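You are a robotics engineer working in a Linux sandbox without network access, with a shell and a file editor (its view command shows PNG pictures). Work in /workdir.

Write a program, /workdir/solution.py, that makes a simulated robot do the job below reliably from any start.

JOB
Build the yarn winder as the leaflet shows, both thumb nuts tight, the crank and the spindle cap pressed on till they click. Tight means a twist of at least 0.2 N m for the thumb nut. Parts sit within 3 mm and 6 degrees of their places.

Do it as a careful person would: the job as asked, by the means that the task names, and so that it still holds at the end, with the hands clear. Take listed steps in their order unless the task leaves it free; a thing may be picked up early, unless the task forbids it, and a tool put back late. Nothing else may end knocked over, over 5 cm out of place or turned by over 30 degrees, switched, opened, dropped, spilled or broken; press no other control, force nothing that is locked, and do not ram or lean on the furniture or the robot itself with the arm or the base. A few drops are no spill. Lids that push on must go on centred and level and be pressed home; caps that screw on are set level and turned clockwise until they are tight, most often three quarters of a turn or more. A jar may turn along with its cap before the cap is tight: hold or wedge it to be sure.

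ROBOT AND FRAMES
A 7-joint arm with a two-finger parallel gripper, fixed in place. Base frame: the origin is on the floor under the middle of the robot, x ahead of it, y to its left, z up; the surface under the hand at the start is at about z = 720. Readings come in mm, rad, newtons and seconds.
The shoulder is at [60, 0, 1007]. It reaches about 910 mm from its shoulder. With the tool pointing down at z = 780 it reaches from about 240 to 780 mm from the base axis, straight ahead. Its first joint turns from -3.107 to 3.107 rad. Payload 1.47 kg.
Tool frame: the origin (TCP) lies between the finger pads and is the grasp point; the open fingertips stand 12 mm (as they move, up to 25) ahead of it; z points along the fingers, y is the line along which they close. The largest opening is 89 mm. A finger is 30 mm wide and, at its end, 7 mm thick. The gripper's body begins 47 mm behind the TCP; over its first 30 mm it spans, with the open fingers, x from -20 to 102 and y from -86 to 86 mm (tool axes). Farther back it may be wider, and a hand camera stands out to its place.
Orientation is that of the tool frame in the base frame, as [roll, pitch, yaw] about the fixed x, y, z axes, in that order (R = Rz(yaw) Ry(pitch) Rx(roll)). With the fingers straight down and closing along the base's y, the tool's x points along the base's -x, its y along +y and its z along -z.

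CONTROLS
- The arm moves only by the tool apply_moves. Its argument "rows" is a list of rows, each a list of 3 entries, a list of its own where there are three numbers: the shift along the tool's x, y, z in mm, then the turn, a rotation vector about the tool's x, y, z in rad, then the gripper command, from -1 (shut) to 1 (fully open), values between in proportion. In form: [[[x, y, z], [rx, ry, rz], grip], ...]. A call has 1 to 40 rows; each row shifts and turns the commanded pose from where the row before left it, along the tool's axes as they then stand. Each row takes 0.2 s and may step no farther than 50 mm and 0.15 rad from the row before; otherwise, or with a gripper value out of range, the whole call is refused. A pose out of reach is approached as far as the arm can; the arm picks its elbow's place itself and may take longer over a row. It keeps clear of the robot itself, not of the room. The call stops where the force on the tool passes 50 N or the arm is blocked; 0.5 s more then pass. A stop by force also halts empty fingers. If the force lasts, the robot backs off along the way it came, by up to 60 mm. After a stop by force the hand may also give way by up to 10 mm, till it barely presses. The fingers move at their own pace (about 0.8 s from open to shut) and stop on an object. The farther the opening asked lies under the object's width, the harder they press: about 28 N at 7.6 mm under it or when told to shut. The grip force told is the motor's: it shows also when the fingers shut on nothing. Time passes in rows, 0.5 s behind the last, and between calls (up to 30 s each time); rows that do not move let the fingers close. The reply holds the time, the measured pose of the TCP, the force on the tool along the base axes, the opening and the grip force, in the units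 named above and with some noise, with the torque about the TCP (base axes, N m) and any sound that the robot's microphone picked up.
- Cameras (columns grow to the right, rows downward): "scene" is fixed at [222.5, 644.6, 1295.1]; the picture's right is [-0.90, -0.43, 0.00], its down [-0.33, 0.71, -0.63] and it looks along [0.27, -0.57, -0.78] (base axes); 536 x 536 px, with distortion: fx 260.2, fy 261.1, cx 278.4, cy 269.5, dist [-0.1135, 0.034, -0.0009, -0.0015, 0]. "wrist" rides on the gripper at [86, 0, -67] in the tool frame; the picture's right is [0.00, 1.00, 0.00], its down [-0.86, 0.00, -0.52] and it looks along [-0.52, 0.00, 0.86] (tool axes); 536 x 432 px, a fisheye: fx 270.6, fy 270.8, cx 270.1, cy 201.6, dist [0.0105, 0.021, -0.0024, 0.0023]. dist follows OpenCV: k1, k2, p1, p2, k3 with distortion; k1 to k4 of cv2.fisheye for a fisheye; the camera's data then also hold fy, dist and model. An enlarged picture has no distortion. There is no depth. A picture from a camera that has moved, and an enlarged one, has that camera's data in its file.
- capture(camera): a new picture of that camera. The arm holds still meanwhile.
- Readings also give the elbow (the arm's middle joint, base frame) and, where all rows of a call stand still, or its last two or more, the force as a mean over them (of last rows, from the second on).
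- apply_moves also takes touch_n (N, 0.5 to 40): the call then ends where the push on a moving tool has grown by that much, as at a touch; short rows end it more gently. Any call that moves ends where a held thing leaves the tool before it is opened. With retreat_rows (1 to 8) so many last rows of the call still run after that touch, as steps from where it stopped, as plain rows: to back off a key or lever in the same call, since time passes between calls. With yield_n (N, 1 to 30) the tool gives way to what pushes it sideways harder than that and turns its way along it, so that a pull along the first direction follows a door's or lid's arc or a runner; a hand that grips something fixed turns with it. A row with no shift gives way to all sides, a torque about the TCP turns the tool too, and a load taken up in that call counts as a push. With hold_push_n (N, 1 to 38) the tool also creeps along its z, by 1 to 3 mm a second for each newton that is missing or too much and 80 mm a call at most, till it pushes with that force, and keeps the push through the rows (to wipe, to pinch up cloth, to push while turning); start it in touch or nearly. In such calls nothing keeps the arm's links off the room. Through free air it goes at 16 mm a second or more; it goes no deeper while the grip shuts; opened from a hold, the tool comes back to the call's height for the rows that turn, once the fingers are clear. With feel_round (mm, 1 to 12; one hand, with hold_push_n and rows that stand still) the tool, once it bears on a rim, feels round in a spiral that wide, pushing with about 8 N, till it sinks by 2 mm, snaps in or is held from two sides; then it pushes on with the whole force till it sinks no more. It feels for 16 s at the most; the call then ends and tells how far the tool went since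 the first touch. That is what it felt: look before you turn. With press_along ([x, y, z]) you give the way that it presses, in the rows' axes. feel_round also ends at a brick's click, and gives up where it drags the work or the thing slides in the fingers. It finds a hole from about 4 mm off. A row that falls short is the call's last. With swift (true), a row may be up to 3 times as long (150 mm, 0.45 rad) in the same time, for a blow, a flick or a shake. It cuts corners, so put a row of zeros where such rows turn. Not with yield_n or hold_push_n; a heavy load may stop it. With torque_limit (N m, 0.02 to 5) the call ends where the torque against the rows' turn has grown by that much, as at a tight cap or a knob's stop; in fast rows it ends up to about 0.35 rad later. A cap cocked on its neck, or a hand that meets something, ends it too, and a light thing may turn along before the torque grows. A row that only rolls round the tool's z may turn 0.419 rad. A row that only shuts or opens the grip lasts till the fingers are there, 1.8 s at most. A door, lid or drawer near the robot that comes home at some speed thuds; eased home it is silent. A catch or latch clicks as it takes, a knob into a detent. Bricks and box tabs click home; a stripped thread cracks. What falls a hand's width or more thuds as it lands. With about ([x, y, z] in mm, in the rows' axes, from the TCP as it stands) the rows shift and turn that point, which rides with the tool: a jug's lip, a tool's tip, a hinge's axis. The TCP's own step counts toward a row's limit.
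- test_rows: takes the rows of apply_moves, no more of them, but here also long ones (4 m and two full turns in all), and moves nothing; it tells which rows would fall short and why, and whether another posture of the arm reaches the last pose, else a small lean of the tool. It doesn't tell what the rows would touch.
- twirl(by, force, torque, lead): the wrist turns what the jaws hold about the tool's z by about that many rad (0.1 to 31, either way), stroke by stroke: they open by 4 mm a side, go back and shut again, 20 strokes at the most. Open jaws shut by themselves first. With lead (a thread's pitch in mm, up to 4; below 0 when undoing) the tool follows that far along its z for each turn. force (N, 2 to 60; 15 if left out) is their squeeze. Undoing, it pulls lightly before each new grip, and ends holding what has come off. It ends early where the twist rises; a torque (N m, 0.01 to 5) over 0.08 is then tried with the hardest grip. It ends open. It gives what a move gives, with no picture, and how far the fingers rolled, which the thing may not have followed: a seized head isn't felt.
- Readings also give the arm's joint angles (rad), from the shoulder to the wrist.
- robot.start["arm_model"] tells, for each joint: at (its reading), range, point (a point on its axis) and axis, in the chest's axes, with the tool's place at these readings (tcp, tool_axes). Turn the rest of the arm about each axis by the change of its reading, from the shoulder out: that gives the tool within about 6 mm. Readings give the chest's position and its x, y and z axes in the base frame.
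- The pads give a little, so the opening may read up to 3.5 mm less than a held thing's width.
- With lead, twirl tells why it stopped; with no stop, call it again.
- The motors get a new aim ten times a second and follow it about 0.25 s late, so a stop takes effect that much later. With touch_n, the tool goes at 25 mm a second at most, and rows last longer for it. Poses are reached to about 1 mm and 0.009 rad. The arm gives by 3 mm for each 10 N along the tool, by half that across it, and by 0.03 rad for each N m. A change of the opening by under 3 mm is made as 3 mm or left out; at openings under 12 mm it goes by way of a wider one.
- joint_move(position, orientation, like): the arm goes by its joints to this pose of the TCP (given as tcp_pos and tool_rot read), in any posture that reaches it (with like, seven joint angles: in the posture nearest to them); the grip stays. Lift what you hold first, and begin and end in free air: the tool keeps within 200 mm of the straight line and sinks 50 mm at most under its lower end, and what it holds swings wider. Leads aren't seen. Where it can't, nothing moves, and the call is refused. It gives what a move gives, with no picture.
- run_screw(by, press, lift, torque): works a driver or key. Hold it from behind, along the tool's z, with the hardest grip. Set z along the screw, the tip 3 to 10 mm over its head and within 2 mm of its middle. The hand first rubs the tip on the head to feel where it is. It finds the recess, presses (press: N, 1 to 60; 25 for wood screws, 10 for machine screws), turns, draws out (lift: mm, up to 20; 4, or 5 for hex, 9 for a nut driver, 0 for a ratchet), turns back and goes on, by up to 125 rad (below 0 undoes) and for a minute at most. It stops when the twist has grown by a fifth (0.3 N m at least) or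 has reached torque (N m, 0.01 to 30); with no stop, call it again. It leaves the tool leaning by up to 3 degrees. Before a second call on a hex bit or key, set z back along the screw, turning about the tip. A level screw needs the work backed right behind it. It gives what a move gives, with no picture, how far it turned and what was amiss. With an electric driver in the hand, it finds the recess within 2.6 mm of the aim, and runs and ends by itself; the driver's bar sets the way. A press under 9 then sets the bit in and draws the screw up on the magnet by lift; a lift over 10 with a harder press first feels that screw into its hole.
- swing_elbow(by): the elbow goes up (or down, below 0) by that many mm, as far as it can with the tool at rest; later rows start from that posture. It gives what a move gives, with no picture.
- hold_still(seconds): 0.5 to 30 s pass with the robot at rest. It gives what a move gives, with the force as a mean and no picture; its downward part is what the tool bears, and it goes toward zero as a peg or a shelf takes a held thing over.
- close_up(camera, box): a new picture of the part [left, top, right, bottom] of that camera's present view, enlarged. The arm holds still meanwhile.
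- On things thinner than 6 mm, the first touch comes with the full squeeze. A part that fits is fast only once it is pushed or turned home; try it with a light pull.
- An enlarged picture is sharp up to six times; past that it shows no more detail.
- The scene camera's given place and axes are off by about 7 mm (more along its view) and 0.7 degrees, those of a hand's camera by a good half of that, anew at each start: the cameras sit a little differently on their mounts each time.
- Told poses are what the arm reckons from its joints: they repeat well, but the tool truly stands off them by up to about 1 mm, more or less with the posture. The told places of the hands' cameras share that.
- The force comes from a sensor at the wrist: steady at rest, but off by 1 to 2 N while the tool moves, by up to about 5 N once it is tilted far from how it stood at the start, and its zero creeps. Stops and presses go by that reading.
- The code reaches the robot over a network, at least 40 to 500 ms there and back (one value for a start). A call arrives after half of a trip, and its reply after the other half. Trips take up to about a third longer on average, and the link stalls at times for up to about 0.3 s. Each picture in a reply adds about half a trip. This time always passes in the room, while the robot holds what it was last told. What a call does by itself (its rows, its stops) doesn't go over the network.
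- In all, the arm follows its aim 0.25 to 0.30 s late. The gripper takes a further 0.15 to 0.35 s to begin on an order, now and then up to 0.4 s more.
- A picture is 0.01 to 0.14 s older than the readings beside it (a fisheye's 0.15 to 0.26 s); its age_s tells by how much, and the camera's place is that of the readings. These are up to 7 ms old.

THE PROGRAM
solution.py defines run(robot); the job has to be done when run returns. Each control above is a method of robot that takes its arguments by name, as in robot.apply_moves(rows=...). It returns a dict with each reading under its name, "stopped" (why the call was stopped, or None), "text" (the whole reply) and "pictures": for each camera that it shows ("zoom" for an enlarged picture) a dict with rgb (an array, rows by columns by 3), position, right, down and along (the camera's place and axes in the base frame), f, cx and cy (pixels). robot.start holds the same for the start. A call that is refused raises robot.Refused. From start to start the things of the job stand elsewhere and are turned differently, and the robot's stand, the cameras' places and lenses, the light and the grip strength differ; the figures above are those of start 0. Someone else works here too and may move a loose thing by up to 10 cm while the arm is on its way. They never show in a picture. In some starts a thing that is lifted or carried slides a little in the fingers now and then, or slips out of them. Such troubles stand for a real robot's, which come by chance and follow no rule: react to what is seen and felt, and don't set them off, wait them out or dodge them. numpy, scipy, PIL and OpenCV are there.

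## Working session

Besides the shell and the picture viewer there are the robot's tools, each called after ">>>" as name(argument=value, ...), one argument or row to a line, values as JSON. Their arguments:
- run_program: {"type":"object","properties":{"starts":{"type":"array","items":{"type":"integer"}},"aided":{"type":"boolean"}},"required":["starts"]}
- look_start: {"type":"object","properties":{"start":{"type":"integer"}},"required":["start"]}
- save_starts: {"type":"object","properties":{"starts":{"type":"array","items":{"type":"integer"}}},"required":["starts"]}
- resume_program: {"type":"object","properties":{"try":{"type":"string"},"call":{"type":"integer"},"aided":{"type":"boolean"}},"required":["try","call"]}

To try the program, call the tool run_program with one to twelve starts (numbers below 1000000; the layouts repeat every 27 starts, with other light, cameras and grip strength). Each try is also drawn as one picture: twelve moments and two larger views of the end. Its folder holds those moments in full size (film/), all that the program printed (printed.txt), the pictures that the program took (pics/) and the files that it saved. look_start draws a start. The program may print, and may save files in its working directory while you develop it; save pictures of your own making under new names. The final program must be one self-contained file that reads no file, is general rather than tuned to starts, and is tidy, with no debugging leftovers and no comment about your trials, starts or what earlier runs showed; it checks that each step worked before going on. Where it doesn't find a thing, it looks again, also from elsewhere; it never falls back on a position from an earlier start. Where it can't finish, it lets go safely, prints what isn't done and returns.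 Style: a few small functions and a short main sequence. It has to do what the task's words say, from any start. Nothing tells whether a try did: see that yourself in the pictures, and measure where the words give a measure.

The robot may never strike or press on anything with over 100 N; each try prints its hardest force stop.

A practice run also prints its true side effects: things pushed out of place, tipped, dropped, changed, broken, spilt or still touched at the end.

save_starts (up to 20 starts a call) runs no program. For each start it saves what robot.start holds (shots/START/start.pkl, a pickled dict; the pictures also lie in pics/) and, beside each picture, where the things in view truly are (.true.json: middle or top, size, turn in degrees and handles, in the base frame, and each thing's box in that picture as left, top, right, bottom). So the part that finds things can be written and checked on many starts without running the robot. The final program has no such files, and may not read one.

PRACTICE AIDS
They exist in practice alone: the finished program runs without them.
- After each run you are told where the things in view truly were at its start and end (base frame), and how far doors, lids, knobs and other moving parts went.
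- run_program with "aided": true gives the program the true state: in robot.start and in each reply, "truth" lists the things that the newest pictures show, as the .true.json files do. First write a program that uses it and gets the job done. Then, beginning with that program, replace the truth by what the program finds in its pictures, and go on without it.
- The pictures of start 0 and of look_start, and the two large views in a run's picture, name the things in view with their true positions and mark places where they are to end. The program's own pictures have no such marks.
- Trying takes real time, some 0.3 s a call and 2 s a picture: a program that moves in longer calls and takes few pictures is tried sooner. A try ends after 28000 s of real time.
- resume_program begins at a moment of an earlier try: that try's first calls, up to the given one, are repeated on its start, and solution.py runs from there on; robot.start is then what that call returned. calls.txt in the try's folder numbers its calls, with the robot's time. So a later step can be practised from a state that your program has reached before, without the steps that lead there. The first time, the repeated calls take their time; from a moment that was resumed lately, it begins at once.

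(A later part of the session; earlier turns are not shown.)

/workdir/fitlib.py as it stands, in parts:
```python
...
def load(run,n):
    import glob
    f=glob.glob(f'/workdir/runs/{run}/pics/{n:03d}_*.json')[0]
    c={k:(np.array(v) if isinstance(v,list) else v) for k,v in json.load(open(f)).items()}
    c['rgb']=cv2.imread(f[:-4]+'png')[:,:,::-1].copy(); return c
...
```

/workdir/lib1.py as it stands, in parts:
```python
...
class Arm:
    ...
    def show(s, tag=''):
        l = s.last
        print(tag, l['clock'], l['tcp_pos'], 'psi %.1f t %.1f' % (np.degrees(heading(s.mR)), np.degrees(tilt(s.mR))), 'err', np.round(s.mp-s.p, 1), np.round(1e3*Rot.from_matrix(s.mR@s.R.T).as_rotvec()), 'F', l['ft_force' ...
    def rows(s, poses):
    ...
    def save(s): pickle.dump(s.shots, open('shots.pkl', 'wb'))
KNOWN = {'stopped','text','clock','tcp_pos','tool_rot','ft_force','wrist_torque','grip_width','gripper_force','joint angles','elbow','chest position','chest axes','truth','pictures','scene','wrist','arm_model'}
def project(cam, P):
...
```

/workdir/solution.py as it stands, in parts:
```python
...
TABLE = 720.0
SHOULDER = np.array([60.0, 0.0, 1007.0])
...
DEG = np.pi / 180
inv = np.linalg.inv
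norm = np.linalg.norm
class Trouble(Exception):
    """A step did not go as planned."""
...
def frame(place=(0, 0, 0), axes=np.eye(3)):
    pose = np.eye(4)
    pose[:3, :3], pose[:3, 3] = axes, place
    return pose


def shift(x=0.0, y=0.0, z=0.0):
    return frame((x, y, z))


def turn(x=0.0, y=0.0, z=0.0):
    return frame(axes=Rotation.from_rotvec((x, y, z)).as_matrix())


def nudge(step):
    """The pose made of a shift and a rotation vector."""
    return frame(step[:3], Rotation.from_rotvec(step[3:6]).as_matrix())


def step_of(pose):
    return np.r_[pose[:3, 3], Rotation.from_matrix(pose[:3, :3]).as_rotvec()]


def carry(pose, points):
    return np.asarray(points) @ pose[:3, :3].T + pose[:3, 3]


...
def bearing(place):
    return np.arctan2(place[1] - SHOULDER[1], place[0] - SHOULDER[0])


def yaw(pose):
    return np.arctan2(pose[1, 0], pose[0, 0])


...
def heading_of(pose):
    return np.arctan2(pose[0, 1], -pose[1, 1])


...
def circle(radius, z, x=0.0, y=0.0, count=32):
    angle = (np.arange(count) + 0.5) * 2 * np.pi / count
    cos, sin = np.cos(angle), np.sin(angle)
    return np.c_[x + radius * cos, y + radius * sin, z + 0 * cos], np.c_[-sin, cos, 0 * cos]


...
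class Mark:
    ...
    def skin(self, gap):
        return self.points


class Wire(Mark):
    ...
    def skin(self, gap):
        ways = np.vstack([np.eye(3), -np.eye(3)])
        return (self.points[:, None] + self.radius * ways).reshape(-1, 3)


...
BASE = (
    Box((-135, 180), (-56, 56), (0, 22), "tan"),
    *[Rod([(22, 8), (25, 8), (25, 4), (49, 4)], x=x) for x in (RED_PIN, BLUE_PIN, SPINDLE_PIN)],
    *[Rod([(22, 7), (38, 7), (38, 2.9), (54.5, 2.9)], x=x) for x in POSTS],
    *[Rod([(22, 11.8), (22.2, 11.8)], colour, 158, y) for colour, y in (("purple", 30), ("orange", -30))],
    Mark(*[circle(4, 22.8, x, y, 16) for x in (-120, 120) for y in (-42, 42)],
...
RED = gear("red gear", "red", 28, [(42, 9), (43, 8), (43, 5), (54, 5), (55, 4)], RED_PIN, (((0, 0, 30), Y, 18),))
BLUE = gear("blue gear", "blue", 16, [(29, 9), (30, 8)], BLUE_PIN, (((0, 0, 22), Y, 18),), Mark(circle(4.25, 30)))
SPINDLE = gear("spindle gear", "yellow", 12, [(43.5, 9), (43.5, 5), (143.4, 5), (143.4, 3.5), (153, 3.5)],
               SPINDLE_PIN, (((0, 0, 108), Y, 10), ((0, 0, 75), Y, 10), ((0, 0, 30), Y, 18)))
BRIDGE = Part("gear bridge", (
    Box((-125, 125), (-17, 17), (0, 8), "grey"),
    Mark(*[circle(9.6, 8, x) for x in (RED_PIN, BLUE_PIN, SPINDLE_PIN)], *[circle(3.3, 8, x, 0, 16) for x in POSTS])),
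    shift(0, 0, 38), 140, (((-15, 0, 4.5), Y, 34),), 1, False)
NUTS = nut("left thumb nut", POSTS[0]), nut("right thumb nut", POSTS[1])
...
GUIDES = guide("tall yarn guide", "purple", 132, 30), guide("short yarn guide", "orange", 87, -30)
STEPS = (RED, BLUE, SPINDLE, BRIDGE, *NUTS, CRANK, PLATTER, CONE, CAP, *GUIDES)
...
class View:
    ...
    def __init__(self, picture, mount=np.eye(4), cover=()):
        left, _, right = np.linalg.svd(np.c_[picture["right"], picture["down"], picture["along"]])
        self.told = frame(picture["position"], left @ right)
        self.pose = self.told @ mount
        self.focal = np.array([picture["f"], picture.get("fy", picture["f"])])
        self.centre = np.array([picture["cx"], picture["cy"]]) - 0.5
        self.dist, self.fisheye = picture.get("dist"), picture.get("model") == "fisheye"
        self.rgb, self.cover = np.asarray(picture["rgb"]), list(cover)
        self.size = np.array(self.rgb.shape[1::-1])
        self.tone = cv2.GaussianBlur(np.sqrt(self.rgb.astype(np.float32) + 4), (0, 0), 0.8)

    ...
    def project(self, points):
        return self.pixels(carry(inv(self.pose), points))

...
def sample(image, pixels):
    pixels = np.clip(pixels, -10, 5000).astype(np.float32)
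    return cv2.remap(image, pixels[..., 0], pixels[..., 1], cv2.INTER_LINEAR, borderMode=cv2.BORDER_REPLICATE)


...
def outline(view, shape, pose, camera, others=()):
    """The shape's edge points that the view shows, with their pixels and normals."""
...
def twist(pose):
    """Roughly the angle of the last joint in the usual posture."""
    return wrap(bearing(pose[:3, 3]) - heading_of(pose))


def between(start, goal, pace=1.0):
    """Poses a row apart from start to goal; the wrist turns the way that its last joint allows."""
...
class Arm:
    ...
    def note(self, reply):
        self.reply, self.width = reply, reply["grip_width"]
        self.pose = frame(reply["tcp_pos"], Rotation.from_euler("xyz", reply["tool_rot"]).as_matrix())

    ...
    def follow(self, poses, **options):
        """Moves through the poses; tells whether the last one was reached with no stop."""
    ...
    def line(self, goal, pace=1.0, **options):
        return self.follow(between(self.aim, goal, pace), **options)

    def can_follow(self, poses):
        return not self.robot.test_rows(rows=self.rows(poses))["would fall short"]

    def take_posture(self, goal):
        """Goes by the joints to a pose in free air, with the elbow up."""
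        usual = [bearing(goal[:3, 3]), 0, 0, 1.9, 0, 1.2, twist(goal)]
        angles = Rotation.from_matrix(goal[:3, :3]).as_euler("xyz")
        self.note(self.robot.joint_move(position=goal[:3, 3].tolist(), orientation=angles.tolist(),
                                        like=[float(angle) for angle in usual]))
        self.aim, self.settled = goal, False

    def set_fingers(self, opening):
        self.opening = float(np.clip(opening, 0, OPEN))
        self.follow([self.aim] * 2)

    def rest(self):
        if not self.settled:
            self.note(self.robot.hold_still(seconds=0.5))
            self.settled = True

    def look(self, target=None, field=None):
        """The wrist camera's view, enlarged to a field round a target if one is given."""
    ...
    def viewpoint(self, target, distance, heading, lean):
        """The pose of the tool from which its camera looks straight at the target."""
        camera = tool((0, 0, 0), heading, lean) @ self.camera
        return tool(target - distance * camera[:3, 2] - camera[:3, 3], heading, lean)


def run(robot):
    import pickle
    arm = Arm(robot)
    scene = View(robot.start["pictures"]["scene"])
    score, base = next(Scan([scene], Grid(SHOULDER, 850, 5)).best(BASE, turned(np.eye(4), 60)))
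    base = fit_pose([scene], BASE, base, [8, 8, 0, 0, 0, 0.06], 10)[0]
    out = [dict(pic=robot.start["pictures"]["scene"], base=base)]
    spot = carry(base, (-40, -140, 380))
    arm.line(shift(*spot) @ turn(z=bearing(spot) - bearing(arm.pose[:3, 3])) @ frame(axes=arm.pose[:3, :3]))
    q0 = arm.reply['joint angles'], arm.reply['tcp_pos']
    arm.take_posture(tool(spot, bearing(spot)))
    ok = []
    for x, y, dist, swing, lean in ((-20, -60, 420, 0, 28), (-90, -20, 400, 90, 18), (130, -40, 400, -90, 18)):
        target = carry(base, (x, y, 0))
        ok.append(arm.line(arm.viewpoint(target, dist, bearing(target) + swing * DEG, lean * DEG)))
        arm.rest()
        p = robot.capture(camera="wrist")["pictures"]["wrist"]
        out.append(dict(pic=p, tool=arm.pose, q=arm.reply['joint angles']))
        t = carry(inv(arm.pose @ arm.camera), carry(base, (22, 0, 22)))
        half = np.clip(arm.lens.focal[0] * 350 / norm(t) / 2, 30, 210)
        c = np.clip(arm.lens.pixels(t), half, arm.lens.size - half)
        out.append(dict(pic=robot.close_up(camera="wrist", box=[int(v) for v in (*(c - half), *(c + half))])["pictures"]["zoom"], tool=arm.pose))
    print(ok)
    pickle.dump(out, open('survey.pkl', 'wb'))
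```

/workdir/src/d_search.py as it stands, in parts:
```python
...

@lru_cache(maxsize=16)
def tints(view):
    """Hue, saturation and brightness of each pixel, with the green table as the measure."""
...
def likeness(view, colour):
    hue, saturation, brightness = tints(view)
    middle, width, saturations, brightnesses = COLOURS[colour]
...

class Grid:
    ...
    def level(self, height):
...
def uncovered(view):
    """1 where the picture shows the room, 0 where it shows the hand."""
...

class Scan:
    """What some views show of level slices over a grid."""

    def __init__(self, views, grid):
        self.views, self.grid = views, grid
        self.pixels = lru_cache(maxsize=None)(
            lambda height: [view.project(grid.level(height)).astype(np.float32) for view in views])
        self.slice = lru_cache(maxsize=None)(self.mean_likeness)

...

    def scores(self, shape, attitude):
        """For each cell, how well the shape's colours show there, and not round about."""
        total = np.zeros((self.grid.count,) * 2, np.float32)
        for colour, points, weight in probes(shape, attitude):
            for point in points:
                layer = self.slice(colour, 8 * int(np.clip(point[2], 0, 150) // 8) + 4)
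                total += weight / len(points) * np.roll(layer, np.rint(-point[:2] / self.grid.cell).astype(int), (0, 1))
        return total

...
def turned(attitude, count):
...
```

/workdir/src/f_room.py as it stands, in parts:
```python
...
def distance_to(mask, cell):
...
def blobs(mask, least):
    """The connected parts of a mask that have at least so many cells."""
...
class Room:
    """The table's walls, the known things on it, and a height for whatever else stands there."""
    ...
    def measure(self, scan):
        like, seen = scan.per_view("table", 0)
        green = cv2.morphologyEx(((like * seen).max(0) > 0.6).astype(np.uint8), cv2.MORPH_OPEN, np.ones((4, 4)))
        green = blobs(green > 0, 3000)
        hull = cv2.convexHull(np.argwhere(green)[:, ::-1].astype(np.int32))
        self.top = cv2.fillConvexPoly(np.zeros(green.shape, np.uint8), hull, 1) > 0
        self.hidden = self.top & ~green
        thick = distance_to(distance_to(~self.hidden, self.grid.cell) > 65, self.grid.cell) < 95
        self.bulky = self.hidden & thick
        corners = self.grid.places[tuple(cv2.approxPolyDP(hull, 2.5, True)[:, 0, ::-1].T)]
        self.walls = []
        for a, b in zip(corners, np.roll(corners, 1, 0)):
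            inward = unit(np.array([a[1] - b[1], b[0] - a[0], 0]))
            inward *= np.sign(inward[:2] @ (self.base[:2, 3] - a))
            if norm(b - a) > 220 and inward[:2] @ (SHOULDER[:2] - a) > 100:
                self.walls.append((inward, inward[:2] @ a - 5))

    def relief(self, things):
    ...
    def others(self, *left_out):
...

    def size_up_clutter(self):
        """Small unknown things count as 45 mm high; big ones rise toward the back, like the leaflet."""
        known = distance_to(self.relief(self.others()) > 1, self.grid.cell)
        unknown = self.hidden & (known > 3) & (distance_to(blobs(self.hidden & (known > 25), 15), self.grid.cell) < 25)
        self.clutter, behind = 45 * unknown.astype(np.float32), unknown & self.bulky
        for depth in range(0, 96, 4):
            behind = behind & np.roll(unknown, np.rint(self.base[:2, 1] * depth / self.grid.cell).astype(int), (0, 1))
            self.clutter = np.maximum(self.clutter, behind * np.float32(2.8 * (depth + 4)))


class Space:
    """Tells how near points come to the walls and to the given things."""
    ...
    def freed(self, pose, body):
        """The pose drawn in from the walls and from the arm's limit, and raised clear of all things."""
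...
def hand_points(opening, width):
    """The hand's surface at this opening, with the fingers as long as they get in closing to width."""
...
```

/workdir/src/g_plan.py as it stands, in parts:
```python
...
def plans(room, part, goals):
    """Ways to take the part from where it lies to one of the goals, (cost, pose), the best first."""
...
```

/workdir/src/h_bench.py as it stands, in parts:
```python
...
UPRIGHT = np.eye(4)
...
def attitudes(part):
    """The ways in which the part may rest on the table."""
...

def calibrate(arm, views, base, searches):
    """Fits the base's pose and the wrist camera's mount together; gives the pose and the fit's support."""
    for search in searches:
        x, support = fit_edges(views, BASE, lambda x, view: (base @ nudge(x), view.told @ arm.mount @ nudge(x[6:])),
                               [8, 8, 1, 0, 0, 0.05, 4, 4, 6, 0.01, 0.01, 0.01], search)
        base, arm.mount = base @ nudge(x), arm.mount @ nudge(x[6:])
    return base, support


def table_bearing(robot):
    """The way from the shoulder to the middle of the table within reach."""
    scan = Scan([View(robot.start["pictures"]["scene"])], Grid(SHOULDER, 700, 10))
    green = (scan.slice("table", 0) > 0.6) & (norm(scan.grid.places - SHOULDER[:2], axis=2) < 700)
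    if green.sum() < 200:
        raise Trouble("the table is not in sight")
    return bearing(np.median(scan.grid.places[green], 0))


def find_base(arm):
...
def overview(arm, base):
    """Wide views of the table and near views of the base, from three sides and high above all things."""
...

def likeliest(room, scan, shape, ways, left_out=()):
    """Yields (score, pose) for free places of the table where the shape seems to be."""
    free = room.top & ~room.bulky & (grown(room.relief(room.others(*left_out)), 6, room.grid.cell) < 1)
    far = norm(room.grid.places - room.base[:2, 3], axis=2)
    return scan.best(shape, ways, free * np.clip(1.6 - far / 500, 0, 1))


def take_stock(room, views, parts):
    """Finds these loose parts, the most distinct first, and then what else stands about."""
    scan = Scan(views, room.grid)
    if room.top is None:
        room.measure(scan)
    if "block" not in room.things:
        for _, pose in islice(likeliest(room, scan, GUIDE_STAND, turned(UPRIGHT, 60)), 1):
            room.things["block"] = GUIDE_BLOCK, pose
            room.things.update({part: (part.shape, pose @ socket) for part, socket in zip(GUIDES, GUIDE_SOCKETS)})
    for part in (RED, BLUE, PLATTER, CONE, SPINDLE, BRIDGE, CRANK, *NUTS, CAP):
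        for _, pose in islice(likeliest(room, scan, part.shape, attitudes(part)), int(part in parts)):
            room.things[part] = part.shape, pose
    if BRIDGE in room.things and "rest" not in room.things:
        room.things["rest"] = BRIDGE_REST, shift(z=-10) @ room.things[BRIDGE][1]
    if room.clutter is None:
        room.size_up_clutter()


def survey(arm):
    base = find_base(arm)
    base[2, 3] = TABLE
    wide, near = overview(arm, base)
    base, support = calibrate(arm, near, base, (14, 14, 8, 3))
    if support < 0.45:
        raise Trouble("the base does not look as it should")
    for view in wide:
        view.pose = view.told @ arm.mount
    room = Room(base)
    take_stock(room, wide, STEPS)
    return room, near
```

View /workdir/tmp/a.png

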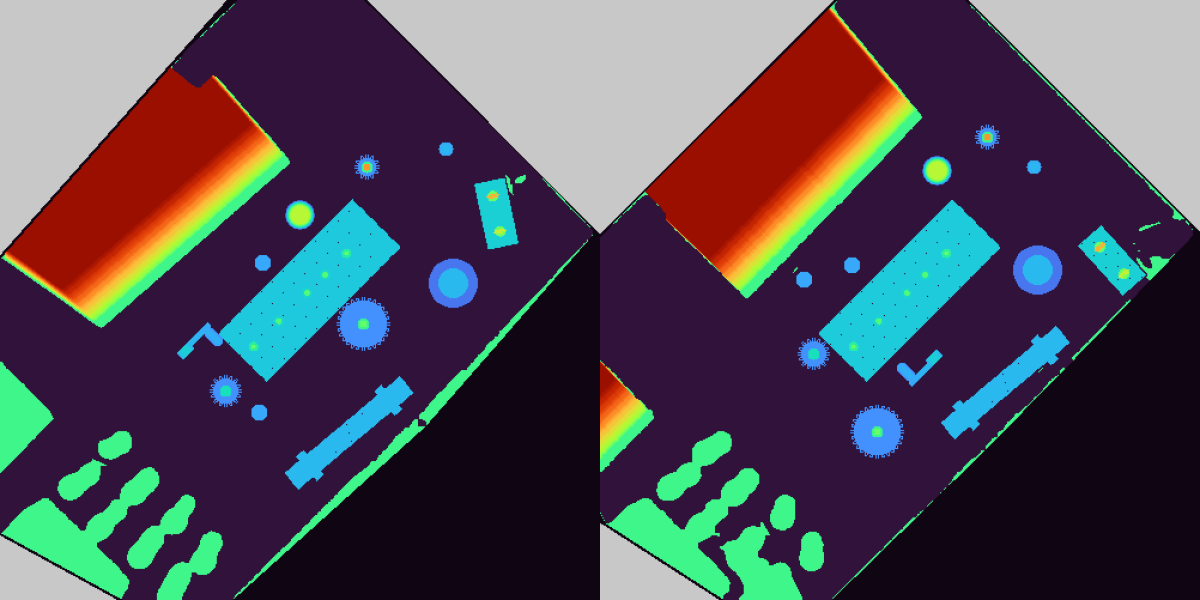

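```bash
cd /workdir && python3 - <<'E'
s=open('src/d_search.py').read()
old=s[s.index('@lru_cache(maxsize=16)\ndef uncovered'):s.index('class Scan')]
new='''def uncovered(view, things=()):
    """1 where the picture shows neither the hand nor one of the things, else 0."""
    mask = np.ones(view.rgb.shape[:2], np.float32)
    for shape, pose in (*view.cover, *things):
        for piece in shape:
            points = carry(inv(view.pose) @ pose, skin((piece,), 8))
            points = points[(points[:, 2] > 0) & (norm(points, axis=1) > 40)]
            if len(points) > 2:
                cv2.fillConvexPoly(mask, cv2.convexHull(np.clip(view.pixels(points), -2000, 2000).astype(np.int32)), 0)
    mask[[0, -1]] = mask[:, [0, -1]] = 0
    return cv2.erode(mask, np.ones((7, 7)))


'''
s=s.replace(old,new)
old=s[s.index('    def __init__(self, views, grid):'):s.index('    def scores(')]
new='''    def __init__(self, views, grid, things=()):
        self.views, self.grid = views, grid
        self.masks = [uncovered(view, things) for view in views]
        self.pixels = lru_cache(maxsize=None)(
            lambda height: [view.project(grid.level(height)).astype(np.float32) for view in views])
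        self.slice = lru_cache(maxsize=None)(self.mean_likeness)

    def per_view(self, colour, height):
        """For each view, the likeness to the colour and whether it sees the cell at all."""
        pixels = self.pixels(height)
        return (np.array([sample(likeness(view, colour), at) for view, at in zip(self.views, pixels)]),
                np.array([sample(mask, at) for mask, at in zip(self.masks, pixels)]))

    def mean_likeness(self, colour, height):
        like, seen = self.per_view(colour, height)
        return (like * seen).sum(0) / np.maximum(seen.sum(0), 1)

'''
s=s.replace(old,new)
open('src/d_search.py','w').write(s)
s=open('src/f_room.py').read()
s=s.replace("self.hidden = self.top & ~green","self.hidden = ~green & (distance_to(~self.top, self.grid.cell) > 16)")
old=s[s.index('    def size_up_clutter'):s.index('        self.clutter, behind')]
new='''    def size_up_clutter(self, views):
        """Small unknown things count as 45 mm high; big ones rise toward the back, like the leaflet."""
        unexplained = Scan(views, self.grid, self.others()).per_view("table", 0)[1].max(0) > 0.9
        known = distance_to(self.relief(self.others()) > 1, self.grid.cell)
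        unknown = self.hidden & (known > 3) & (self.bulky | blobs(self.hidden & unexplained & (known > 8), 25))
'''
s=s.replace(old,new)
open('src/f_room.py','w').write(s)
s=open('src/h_bench.py').read()
s=s.replace("room.size_up_clutter()","room.size_up_clutter(views)")
s=s[:s.index('def survey(arm)')]
s+='''def survey(arm):
    base = find_base(arm)
    base[2, 3] = TABLE
    wide, near = overview(arm, base)
    base, support = calibrate(arm, near, base, (14, 14, 8, 3))
    if support < 0.45:
        raise Trouble("the base does not look as it should")
    for view in wide:
        view.pose = view.told @ arm.mount
    room = Room(base)
    take_stock(room, wide, STEPS)
    for x, swing in ((-40, 140), (90, 60), (-30, -50), (80, -140)):
        target = carry(base, (x, 0, 22))
        if approach(arm, room, arm.viewpoint(target, 240, bearing(target) - swing * DEG, 0)):
            near.append(arm.look(target, 240))
    room.base = calibrate(arm, near, base, (3, 0))[0]
    room.things["base"] = BASE, room.base
    return room


def body(arm, load=None):
    """Points of the hand, and of the part that it holds, in the tool's frame."""
    points = hand_points(int(max(arm.width, arm.opening)), 20)
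    return points if load is None else np.vstack([points, carry(load[1], skin(load[0], 4))])


def approach(arm, room, goal, load=None):
    """Travels over all things to the nearest free pose above the goal."""
    route = Space(room, room.others()).route(arm.aim, goal, body(arm, load))
    lifted = shift(z=route[0][2, 3] - arm.aim[2, 3]) @ arm.aim
    if lifted[2, 3] > arm.aim[2, 3] + 1:
        arm.line(lifted)
    return arm.follow([pose for a, b in zip([arm.aim, *route], route) for pose in between(a, b, 1.05)])


def inspect(arm, room, target):
    """Takes the camera to where it looks down on the target."""
    space, best = Space(room, room.others()), (np.inf, None)
    for swing, lean in product(range(-90, 91, 30), (15, 28, 40)):
        wish = arm.viewpoint(target, 270, bearing(target) + swing * DEG, lean * DEG)
        pose = space.freed(wish, body(arm))
        cost = norm(pose[:3, 3] - wish[:3, 3]) + abs(lean - 28) + 15 * abs(twist(pose) - twist(arm.aim)) + abs(swing) / 6
        best = min(best, (cost, pose), key=lambda entry: entry[0])
    approach(arm, room, best[1])


def middle(part, pose):
    points = skin(part.shape, 4)
    return carry(pose, (points.min(0) + points.max(0)) / 2), norm(np.ptp(points, axis=0))


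def measure(arm, room, part, guess, search, any_turn=False):
    """Fits a resting part in an enlarged picture; gives its pose and the fit's support."""
    centre, size = middle(part, guess)
    view = arm.look(centre, 0.85 * size + 30)
    turns = [0]
    if any_turn and not part.round:
        turns = (0, np.pi) if part is BRIDGE else np.arange(3) * 2 * np.pi / 3 / part.turns if part.turns > 2 else [0]
    fits = []
    for angle in turns:
        start = guess @ turn(z=angle)
        poses = lambda x, view: (frame(start[:3, 3] + x[:3], (turn(z=x[3]) @ start)[:3, :3]), view.pose)
        x, support = fit_edges([view], part.shape, poses, [5, 5, 0.1, 0 if part.round else 0.1], search, room.others(part))
        fits.append((poses(x, view)[0], support))
    return max(fits, key=lambda fit: fit[1])


def locate(arm, room, part):
    """Looks for the part near where it was last seen, and measures it."""
    last = room.things[part][1]
    inspect(arm, room, middle(part, last)[0])
    scan = Scan([arm.look()], room.grid)
    near = norm(room.grid.places - last[:2, 3], axis=2)
    if part in GUIDES:
        guesses = [(1, last)]
    else:
        guesses = likeliest(room, scan, part.shape, attitudes(part), (part, "rest") if part is BRIDGE else (part,),
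                            np.clip(1 - near / 600, 0, 1) * (near < 150))
    for _, guess in islice(guesses, 2):
        pose, support = measure(arm, room, part, guess, 7, True)
        if support > 0.3:
            room.things[part] = part.shape, pose
            return
    raise Trouble("it is not where it was")
'''
s=s.replace("def likeliest(room, scan, shape, ways, left_out=()):","def likeliest(room, scan, shape, ways, left_out=(), prior=1.0):").replace("free * np.clip(1.6","free * prior * np.clip(1.6")
open('src/h_bench.py','w').write(s)
E
cat > src/i_job.py <<'E'


# ---------------------------------------------------------------- handling parts

def seats(room, part):
    """The poses in which the part may go home; a gear's teeth have to meet its neighbour's gaps."""
    seat = room.base @ part.seat
    mate = {BLUE: RED, SPINDLE: BLUE}.get(part)
    if mate:
        mate_turn = yaw(inv(room.base) @ room.things[mate][1])
        seat = seat @ turn(z=np.pi + (np.pi - mate_turn * mate.turns) / part.turns)
    return [(0, seat @ turn(z=2 * np.pi * k / part.turns)) for k in range(part.turns)]


def spare_places(room, part, attitude):
    """Poses on free stretches of the table, well within reach."""
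    taken = ~room.top | (np.maximum(room.relief(room.others(part)), room.clutter) > 1)
    reach = norm(room.grid.places - SHOULDER[:2], axis=2)
    merit = np.minimum(distance_to(taken, room.grid.cell), 80) - abs(reach - 560) / 8
    merit -= norm(room.grid.places - room.base[:2, 3], axis=2) / 20 + 100 * (distance_to(taken, room.grid.cell) < 48)
    places = []
    for _ in range(4):
        cell = np.unravel_index(merit.argmax(), merit.shape)
        spot = room.grid.places[cell]
        for way in turned(attitude, 24):
            places.append((-merit[cell] / 20, shift(*spot - middle(part, way)[0][:2], TABLE) @ way))
        merit[norm(room.grid.places - spot, axis=2) < 60] = -np.inf
    lowest = min(cost for cost, _ in places)
    return [(cost - lowest, pose) for cost, pose in places]


def choose(arm, room, part, goals):
    for plan in plans(room, part, goals):
        over = [shift(z=60) @ plan.pick, plan.pick, shift(z=80) @ plan.pick, shift(z=part.entry + 30) @ plan.place, plan.place]
        if arm.can_follow([pose for a, b in zip([arm.aim, *over], over) for pose in between(a, b, 4)]):
            return plan


def take(arm, room, part, plan):
    """Grasps the part; gives its pose in the tool's frame."""
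    planned = room.things[part][1]
    arm.set_fingers(plan.opening)
    approach(arm, room, plan.pick @ shift(z=-75))
    pose, support = measure(arm, room, part, planned, 3)
    if support < 0.25:
        raise Trouble("it has moved")
    pick = pose @ inv(planned) @ plan.pick
    approach(arm, room, pick)
    arm.line(frame((*pick[:2, 3], arm.aim[2, 3]), pick[:3, :3]))
    if not arm.line(pick, touch_n=6):
        raise Trouble("the fingers met something")
    arm.set_fingers(0)
    if not -5 < arm.width - plan.width < 2.5:
        arm.set_fingers(plan.opening)
        raise Trouble("the grasp missed")
    del room.things[part]
    held = inv(arm.pose) @ pose
    return shift(y=(inv(plan.pick) @ planned)[1, 3] - held[1, 3]) @ held


def measure_held(arm, part, held, search=4):
    """Fits the part as it sits between the pads, where it may have slid or swung."""
    centre, size = middle(part, arm.pose @ held)
    view, pads = arm.look(centre, 0.85 * size + 30), shift(z=12)
    sigma = [1, 0.3, 1.5, 0.004, 0.03, 0.003 if part.round else 0.01]
    poses = lambda x, view: (arm.pose @ pads @ nudge(x) @ inv(pads) @ held, view.pose)
    x, support = fit_edges([view], part.shape, poses, sigma, search)
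    return pads @ nudge(x) @ inv(pads) @ held, support


def let_go(arm, room, part, held, opening):
    room.things[part] = part.shape, arm.pose @ held
    arm.set_fingers(opening)
    approach(arm, room, arm.aim)


def move_aside(arm, room, part):
    """Sets the part down upright in a free place, or else just as it lies."""
    here = room.things[part][1]
    for attitude in (UPRIGHT, frame((0, 0, here[2, 3] - TABLE), here[:3, :3])):
        plan = choose(arm, room, part, spare_places(room, part, attitude))
        if plan:
            held = take(arm, room, part, plan)
            approach(arm, room, plan.place, (part.shape, held))
            arm.line(shift(z=10) @ plan.place)
            arm.line(shift(z=-3) @ plan.place, touch_n=3)
            return let_go(arm, room, part, held, plan.opening)
    raise Trouble("there is no way to grasp it")


def lower(arm, seat, held, force):
    """Lowers the held part toward its seat till it bears; gives the height that is left."""
    arm.line(shift(z=-2.5) @ seat @ inv(held), touch_n=force)
    return (arm.pose @ held)[2, 3] - seat[2, 3]


def screw_on(arm, room, part, seat, held):
    for k in range(14):
        arm.note(arm.robot.twirl(by=6.28, force=15, torque=0.3, lead=1.0))
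        arm.aim = arm.pose
        print("twirl", arm.reply["text"][:700] if k < 1 or k > 11 or "rose" in arm.reply["text"] else "", (arm.pose @ held)[2, 3] - seat[2, 3])
        if arm.reply["stopped"]:
            break


def fit_on(arm, room, part):
    for _ in range(3):
        locate(arm, room, part)
        plan = choose(arm, room, part, seats(room, part))
        if plan:
            break
        move_aside(arm, room, part)
    seat = plan.place @ inv(plan.pick) @ room.things[part][1]
    held = take(arm, room, part, plan)
    over = shift(z=part.entry + 12) @ seat
    approach(arm, room, over @ inv(held), (part.shape, held))
    held, support = measure_held(arm, part, held)
    arm.line(frame((*(over @ inv(held))[:2, 3], arm.aim[2, 3]), (over @ inv(held))[:3, :3]))
    gap = lower(arm, seat, held, 8)
    print(part.name, "gap", round(gap, 2))
    if part is NUTS[0]:
        screw_on(arm, room, part, seat, held)
    let_go(arm, room, part, held, plan.opening)
    pose, support = measure(arm, room, part, seat, 0)
    room.things[part] = part.shape, pose
    if gap > 3 and part not in NUTS:
        raise Trouble("stuck")


def run(robot):
    arm = Arm(robot)
    room = survey(arm)
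    for part in STEPS[:5]:
        fit_on(arm, room, part)
E
cat > z_dev.py <<'E'


# ==== development hooks (not part of the final program)
import pickle as _pk, sys as _sys
np.set_printoptions(precision=2, suppress=True, linewidth=200)
_log = open("log.txt", "w") if __name__ != "solution_check" else None
_n = [0]
def L(*a): print(*a, file=_log, flush=True)
def _d(P): return "(%.1f %.1f %.1f h%.1f l%.1f)" % (*P[:3, 3], heading_of(P) / DEG, np.arcsin(np.clip(P[2, 0], -1, 1)) / DEG)
_KNOWN = {'stopped','text','clock','tcp_pos','tool_rot','ft_force','wrist_torque','grip_width','gripper_force','joint angles','elbow','chest position','chest axes','truth','pictures','scene','wrist','arm_model'}
class _Robot:
    def __init__(s, r): s._r = r; s.start = r.start; s.Refused = r.Refused; s.k = 0
    def __getattr__(s, name):
        def call(**kw):
            rep = getattr(s._r, name)(**kw); s.k += 1
            who = [f.f_code.co_name for f in (_sys._getframe(i) for i in range(1, 6))]
            who = [w for w in who if w not in ("follow", "line", "call", "<lambda>", "w", "rest")][:2]
            if name == "test_rows": L("  #%d test" % s.k, rep["would fall short"])
            elif "tcp_pos" in rep and (name != "hold_still" or kw["seconds"] > .5):
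                P = frame(rep["tcp_pos"], Rotation.from_euler("xyz", rep["tool_rot"]).as_matrix())
                L("  #%d" % s.k, "<".join(who), name[:5], len(kw.get("rows", "")), {k: v for k, v in kw.items() if k not in ("rows", "position", "orientation", "like")} or "", "t%.0f" % rep["clock"], _d(P), "F", rep["ft_force"], "T", rep["wrist_torque"], "w", rep["grip_width"], rep["stopped"] or "",
                  {k: v for k, v in rep.items() if k not in _KNOWN and not k.startswith("joints")} or "", "q", np.round(rep["joint angles"], 1).tolist() if "approach" in who else "")
            return rep
        return call
_fit = fit_edges
_fits = []
def fit_edges(views, shape, poses, sigma, search, others=()):
    x, sup = _fit(views, shape, poses, sigma, search, others)
    _n[0] += 1; name = next((p.name for p in STEPS if p.shape is shape), "base"); who = _sys._getframe(1).f_code.co_name
    L("  fit%d" % _n[0], who, name, np.array(x) * np.where(np.array(sigma) < .2, 1e3, 1) * (np.array(sigma) > 0), "sup %.2f" % sup, "" if who == "calibrate" else poses(x, views[-1])[0][:3, 3])
    v = views[-1]; pose, cam = poses(x, v); im = v.rgb[:, :, ::-1].copy()
    for u in outline(v, shape, pose, cam, others)[1]: cv2.circle(im, (int(u[0] * 16), int(u[1] * 16)), 14, (0, 255, 0), -1, cv2.LINE_AA, 4)
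    cv2.putText(im, "%d %s %s %.2f" % (_n[0], who, name, sup), (4, 24), 0, .8, (255, 255, 255), 2)
    cv2.imwrite("fit%03d.jpg" % _n[0], im)
    return x, sup
def _wrapf(name, show):
    f = globals()[name]
    def w(*a, **k):
        r = f(*a, **k); show(r, *a); return r
    globals()[name] = w
def _cv(v): return dict(rgb=v.rgb, told=v.told, pose=v.pose, focal=v.focal, centre=v.centre, dist=v.dist, fisheye=v.fisheye, tool=v.cover[0][1] if v.cover else None, width=float(v.cover[0][0][-3].low[1] * 2) if v.cover else None)
_views = []
_look = Arm.look
def _look2(self, *a):
    v = _look(self, *a); c = _cv(v); c["call"] = self.robot.k; c["who"] = _sys._getframe(1).f_code.co_name; del c["rgb"]; _views.append(c); return v
Arm.look = _look2
_wrapf("choose", lambda r, arm, room, part, goals: L("PLAN", part.name, r and ("%.1f" % r.cost, r.width, _d(r.pick), _d(r.place))))
_wrapf("take_stock", lambda r, room, *a: L("STOCK", {getattr(k, "name", k): np.round(v[1][:2, 3]).tolist() for k, v in room.things.items()}))
_wrapf("calibrate", lambda r, arm, *a: L("CAL", step_of(r[0]) * [1, 1, 1, 1, 1, 1 / DEG], step_of(arm.mount) * [1, 1, 1, 1e3, 1e3, 1e3]))
_run = run
def run(robot):
    try: _run(_Robot(robot))
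    finally: _pk.dump(_views, open("views.pkl", "wb"))
E
cat > build.sh <<'E'
#!/bin/bash
cd /workdir
if [ "$1" = final ]; then cat src/[a-y]_*.py > solution.py; else cat src/[a-y]_*.py z_dev.py > solution.py; fi
python3 -m py_compile solution.py && python3 -m pyflakes solution.py 2>/dev/null; wc -l solution.py
E
chmod +x build.sh; ./build.sh
```

```text
1178 solution.py
```

>>> run_program(
  starts=[0],
)

```text
start 0: the program crashed; ended at 58 s after 34 calls; force stops 0; side effects: none; picture: runs/014_start0/film.png
truly, at the start (base frame, mm): red gear middle [400.0, 322.0, 747.0], turned -25.0 degrees; blue gear middle [290.0, 551.0, 735.0], turned -170.0 degrees; spindle gear middle [664.0, 314.0, 796.0], turned 104.0 degrees; gear bridge middle [222.0, 347.0, 734.0], turned -51.0 degrees; cone platter middle [467.0, 171.0, 729.0], turned -134.0 degrees; winding cone middle [585.0, 429.0, 761.0], turned -2.0 degrees; tall yarn guide middle [614.0, 106.0, 794.0], turned 13.0 degrees; short yarn guide middle [556.0, 92.0, 772.0], turned 13.0 degrees; thumb nut middle [253.0, 495.0, 727.0], turned 48.0 degrees; thumb nut middle [503.0, 490.0, 727.0], turned 111.0 degrees; winder crank middle [364.0, 592.0, 730.0], turned -57.0 degrees; spindle cap middle [691.0, 183.0, 729.0], turned -101.0 degrees; guide block middle [585.0, 99.0, 732.0], turned -77.0 degrees; bridge rest middle [222.0, 347.0, 725.0], turned -51.0 degrees
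truly, at the end (base frame, mm): red gear middle [400.0, 322.0, 747.0], turned -25.0 degrees; blue gear middle [290.0, 551.0, 735.0], turned -170.0 degrees; spindle gear middle [664.0, 314.0, 796.0], turned 104.0 degrees; gear bridge middle [222.0, 347.0, 734.0], turned -51.0 degrees; cone platter middle [467.0, 171.0, 729.0], turned -134.0 degrees; winding cone middle [585.0, 429.0, 761.0], turned -2.0 degrees; short yarn guide middle [556.0, 92.0, 772.0], turned 13.0 degrees; thumb nut middle [253.0, 495.0, 727.0], turned 48.0 degrees; thumb nut middle [503.0, 490.0, 727.0], turned 111.0 degrees; winder crank middle [364.0, 592.0, 730.0], turned -57.0 degrees; spindle cap middle [691.0, 183.0, 729.0], turned -101.0 degrees; bridge rest middle [222.0, 347.0, 725.0], turned -51.0 degrees; guide block middle [585.0, 99.0, 732.0], turned -77.0 degrees; leaflet middle [603.0, 660.0, 853.0], turned -49.0 degrees
Traceback (most recent call last):
  File "solution.py", line 1177, in run
    try: _run(_Robot(robot))
         ~~~~^^^^^^^^^^^^^^^
  File "solution.py", line 1125, in run
    fit_on(arm, room, part)
    ~~~~~~^^^^^^^^^^^^^^^^^
  File "solution.py", line 1100, in fit_on
    plan = choose(arm, room, part, seats(room, part))
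  File "solution.py", line 1164, in w
    r = f(*a, **k); show(r, *a); return r
  File "solution.py", line 1026, in choose
    if arm.can_follow([pose for a, b in zip([arm.aim, *over], over) for pose in between(a, b, 4)]):
       ~~~~~~~~~~~~~~^^^^^^^^^^^^^^^^^^^^^^^^^^^^^^^^^^^^^^^^^^^^^^^^^^^^^^^^^^^^^^^^^^^^^^^^^^^^^
  File "solution.py", line 602, in can_follow
    return not self.robot.test_rows(rows=self.rows(poses))["would fall short"]
               ~~~~~~~~~~~~~~~~~~~~^^^^^^^^^^^^^^^^^^^^^^^
  File "solution.py", line 1143, in call
    if name == "test_rows": L("  #%d test" % s.k, rep["would fall short"])
                                                  ~~~^^^^^^^^^^^^^^^^^^^^
KeyError: 'would fall short'
```

```bash
cd /workdir && cat runs/014_start0/log.txt | cut -c1-230; grep -n "test_rows" -A3 runs/*/calls.txt | head -8 | cut -c1-300; grep -rh "fall short" runs/*/printed.txt | head -3 | cut -c1-500
sed -i 's/\["would fall short"\]/.get("would fall short")/' src/e_arm.py; sed -i 's/rep\["would fall short"\]/rep["text"][:200]/' z_dev.py; ./build.sh
```

```text
  #1 find_base<survey apply 7  t2 (304.2 344.7 1100.4 h-144.1 l-0.3) F [0.3, 0.1, 0.6] T [-0.01, 0.03, -0.01] w 88.8   q 
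  #2 take_posture<find_base joint 0  t6 (304.2 344.6 1100.1 h54.6 l-0.3) F [-0.1, 0.0, 0.1] T [-0.01, -0.02, -0.01] w 88.8   q 
  #3 find_base<survey apply 4  t7 (350.3 409.4 1099.7 h54.6 l27.8) F [0.5, 0.5, 0.8] T [-0.12, 0.09, 0.01] w 88.8   q 
  fit1 fit_pose base [ 3.88 -5.25 -9.4   0.    0.   53.09] sup 0.73 [445.02 427.04 710.6 ]
  #6 overview<survey apply 2  t11 (375.6 383.1 1050.1 h50.4 l27.9) F [0.3, -0.2, 0.6] T [-0.03, 0.07, 0.02] w 88.8   q 
  #10 overview<survey apply 14  t15 (339.9 493.1 1029.0 h147.5 l18.2) F [-1.2, 1.0, 0.4] T [-0.16, -0.18, 0.01] w 88.8   q 
  #14 overview<survey apply 26  t23 (527.7 280.4 1028.7 h-55.8 l17.7) F [0.4, -1.3, -0.2] T [0.16, 0.06, 0.01] w 88.8   q 
  fit2 calibrate base [-3.68 -0.93 -1.43  0.    0.    0.93 -3.28  0.66 -9.39  0.69 -1.94 -0.12] sup 0.71 
  fit3 calibrate base [-0.01  0.01 -0.37  0.    0.    0.02 -0.04 -0.01  0.37  0.11  0.09  0.04] sup 0.71 
  fit4 calibrate base [ 0.    0.01 -0.13  0.    0.   -0.04 -0.04 -0.06  0.16 -0.09  0.1   0.04] sup 0.71 
  fit5 calibrate base [-0.    0.01 -0.07  0.    0.   -0.04  0.03  0.01  0.07  0.04 -0.07  0.02] sup 0.71 
CAL [441.77 429.   717.99   0.     0.   -44.91] [-3.33  0.6  -8.79  0.75 -1.82 -0.02]
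STOCK {'base': [442.0, 429.0], 'block': [586.0, 101.0], 'tall yarn guide': [615.0, 107.0], 'short yarn guide': [556.0, 95.0], 'red gear': [402.0, 323.0], 'blue gear': [290.0, 553.0], 'cone platter': [470.0, 173.0], 'winding cone':
  #18 approach<survey apply 9  t36 (414.6 419.3 877.9 h-87.8 l0.0) F [-0.2, -0.1, 0.2] T [0.01, -0.03, -0.01] w 88.8   q [1.1, 0.4, -0.3, 1.8, 0.1, 0.9, 2.3]
  #21 approach<survey apply 10  t40 (541.5 352.5 878.7 h-20.5 l0.1) F [-0.1, -0.1, 0.2] T [0.01, -0.03, 0.0] w 88.8   q [0.7, 0.5, -0.1, 1.6, 0.1, 1.0, 1.0]
  #24 approach<survey apply 17  t45 (412.9 488.2 878.4 h101.5 l-0.2) F [-0.4, 0.0, 0.5] T [0.0, -0.07, 0.0] w 88.8   q [0.7, 0.5, 0.3, 1.6, -0.2, 1.0, -0.7]
  #27 approach<survey apply 11  t49 (460.3 371.6 877.9 h-179.8 l-0.1) F [-0.1, -0.2, -0.1] T [0.02, -0.02, 0.01] w 88.8   q [0.3, 0.4, 0.5, 1.9, -0.2, 1.0, -2.2]
  fit6 calibrate base [ 0.25 -0.08  1.22  0.    0.   -1.52 -0.44 -0.23 -1.03 -0.75  1.4   1.86] sup 0.67 
  fit7 calibrate base [ 0.01 -0.    0.12  0.    0.   -0.    0.01  0.12 -0.14  0.22 -0.03 -0.01] sup 0.67 
CAL [441.89 428.77 719.33   0.     0.   -44.99] [-3.75  0.49 -9.96  0.22 -0.46  1.83]
  #30 approach<inspect apply 11  t55 (421.8 300.6 917.9 h133.3 l28.3) F [-1.4, 1.9, 0.5] T [-0.3, -0.21, 0.03] w 88.8   q [0.0, 0.2, 0.5, 2.0, 0.4, 1.1, -2.1]
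  fit8 measure red gear [-1.52  0.11 24.76 10.6 ] sup 0.72 [400.25 323.11 720.02]
  fit9 measure red gear [-2.39  2.27  0.77 -7.47] sup 0.17 [399.37 325.27 720.  ]
  fit10 measure red gear [ -1.5    0.07   2.52 -28.39] sup 0.46 [400.26 323.07 720.  ]
runs/009_start0/calls.txt:63:63 85.0 s test_rows
--
runs/014_start0/calls.txt:34:34 57.9 s test_rows
{'stopped': None, 'text': 'would fall short: row 2 (row 2: the arm is stretched; short by 252.0 mm and 0.0 rad; no clear posture reaches the last pose from here)', 'would fall short': 'row 2 (row 2: the arm is stretched; short by 252.0 mm and 0.0 rad; no clear posture reaches the last pose from here)', 'pictures': {}}
    return not self.robot.test_rows(rows=self.rows(poses))["would fall short"]
    if name == "test_rows": L("  #%d test" % s.k, rep["would fall short"])
1178 solution.py
```

>>> run_program(
  starts=[0],
)

```text
start 0: the program ran to its end; ended at 230 s after 150 calls; force stops 0; side effects: none; picture: runs/015_start0/film.png
truly, at the start (base frame, mm): red gear middle [400.0, 322.0, 747.0], turned -25.0 degrees; blue gear middle [290.0, 551.0, 735.0], turned -170.0 degrees; spindle gear middle [664.0, 314.0, 796.0], turned 104.0 degrees; gear bridge middle [222.0, 347.0, 734.0], turned -51.0 degrees; cone platter middle [467.0, 171.0, 729.0], turned -134.0 degrees; winding cone middle [585.0, 429.0, 761.0], turned -2.0 degrees; tall yarn guide middle [614.0, 106.0, 794.0], turned 13.0 degrees; short yarn guide middle [556.0, 92.0, 772.0], turned 13.0 degrees; thumb nut middle [253.0, 495.0, 727.0], turned 48.0 degrees; thumb nut middle [503.0, 490.0, 727.0], turned 111.0 degrees; winder crank middle [364.0, 592.0, 730.0], turned -57.0 degrees; spindle cap middle [691.0, 183.0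, 729.0], turned -101.0 degrees; guide block middle [585.0, 99.0, 732.0], turned -77.0 degrees; bridge rest middle [222.0, 347.0, 725.0], turned -51.0 degrees
truly, at the end (base frame, mm): red gear middle [406.0, 463.0, 772.0], turned -19.0 degrees; blue gear middle [453.0, 417.0, 760.0], turned -180.0 degrees; spindle gear middle [483.0, 386.0, 821.0], turned 134.0 degrees; gear bridge middle [441.0, 428.0, 762.0], turned -45.0 degrees; cone platter middle [467.0, 171.0, 729.0], turned -134.0 degrees; winding cone middle [585.0, 429.0, 761.0], turned -2.0 degrees; tall yarn guide middle [614.0, 106.0, 794.0], turned 13.0 degrees; short yarn guide middle [556.0, 92.0, 772.0], turned 13.0 degrees; thumb nut middle [343.0, 555.0, 727.0], turned -131.0 degrees; thumb nut middle [503.0, 490.0, 727.0], turned 111.0 degrees; winder crank middle [364.0, 592.0, 730.0], turned -57.0 degrees; spindle cap middle [691.0, 183.0, 729.0], turned -101.0 degrees; bridge rest middle [222.0, 348.0, 725.0], turned -51.0 degrees; leaflet middle [603.0, 660.0, 853.0], turned -49.0 degrees; yellow braiding bobbin middle [203.0, 723.0, 738.0], turned -45.0 degrees; red braiding bobbin middle [141.0, 679.0, 738.0], turned -45.0 degrees
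red gear gap 0.14
blue gear gap -0.09
spindle gear gap -0.26
gear bridge gap 0.13
left thumb nut gap 8.66
twirl clock: 224.5
tcp_pos: [363.3, 507.8, 801.4]
tool_rot: [3.138, 0.002, 0.866]
ft_force: [-0.2, -0.1, 0.6]
mean force: [-0.22, -0.01, 0.63]
wrist_torque: [0.02, -0.03, 0.0]
grip_width: 0.0
gripper_force: 22.7
joint angles: [0.902, 0.607, 0.155, 1.698, -0.12, 0.848, 0.244]
elbow: [183.9, 170.0, 1218.1]
chest position: [-0.0, -0.0, 1007.1]
chest axes: [[1.0, 0.0, 0.0], [0.0, 1.0, 0.0], [0.0, 0.0, 1.0]]
fingers rolled: 3.316
strokes: 2
stopped: the grip shut on nothing 6.35916596412585
```

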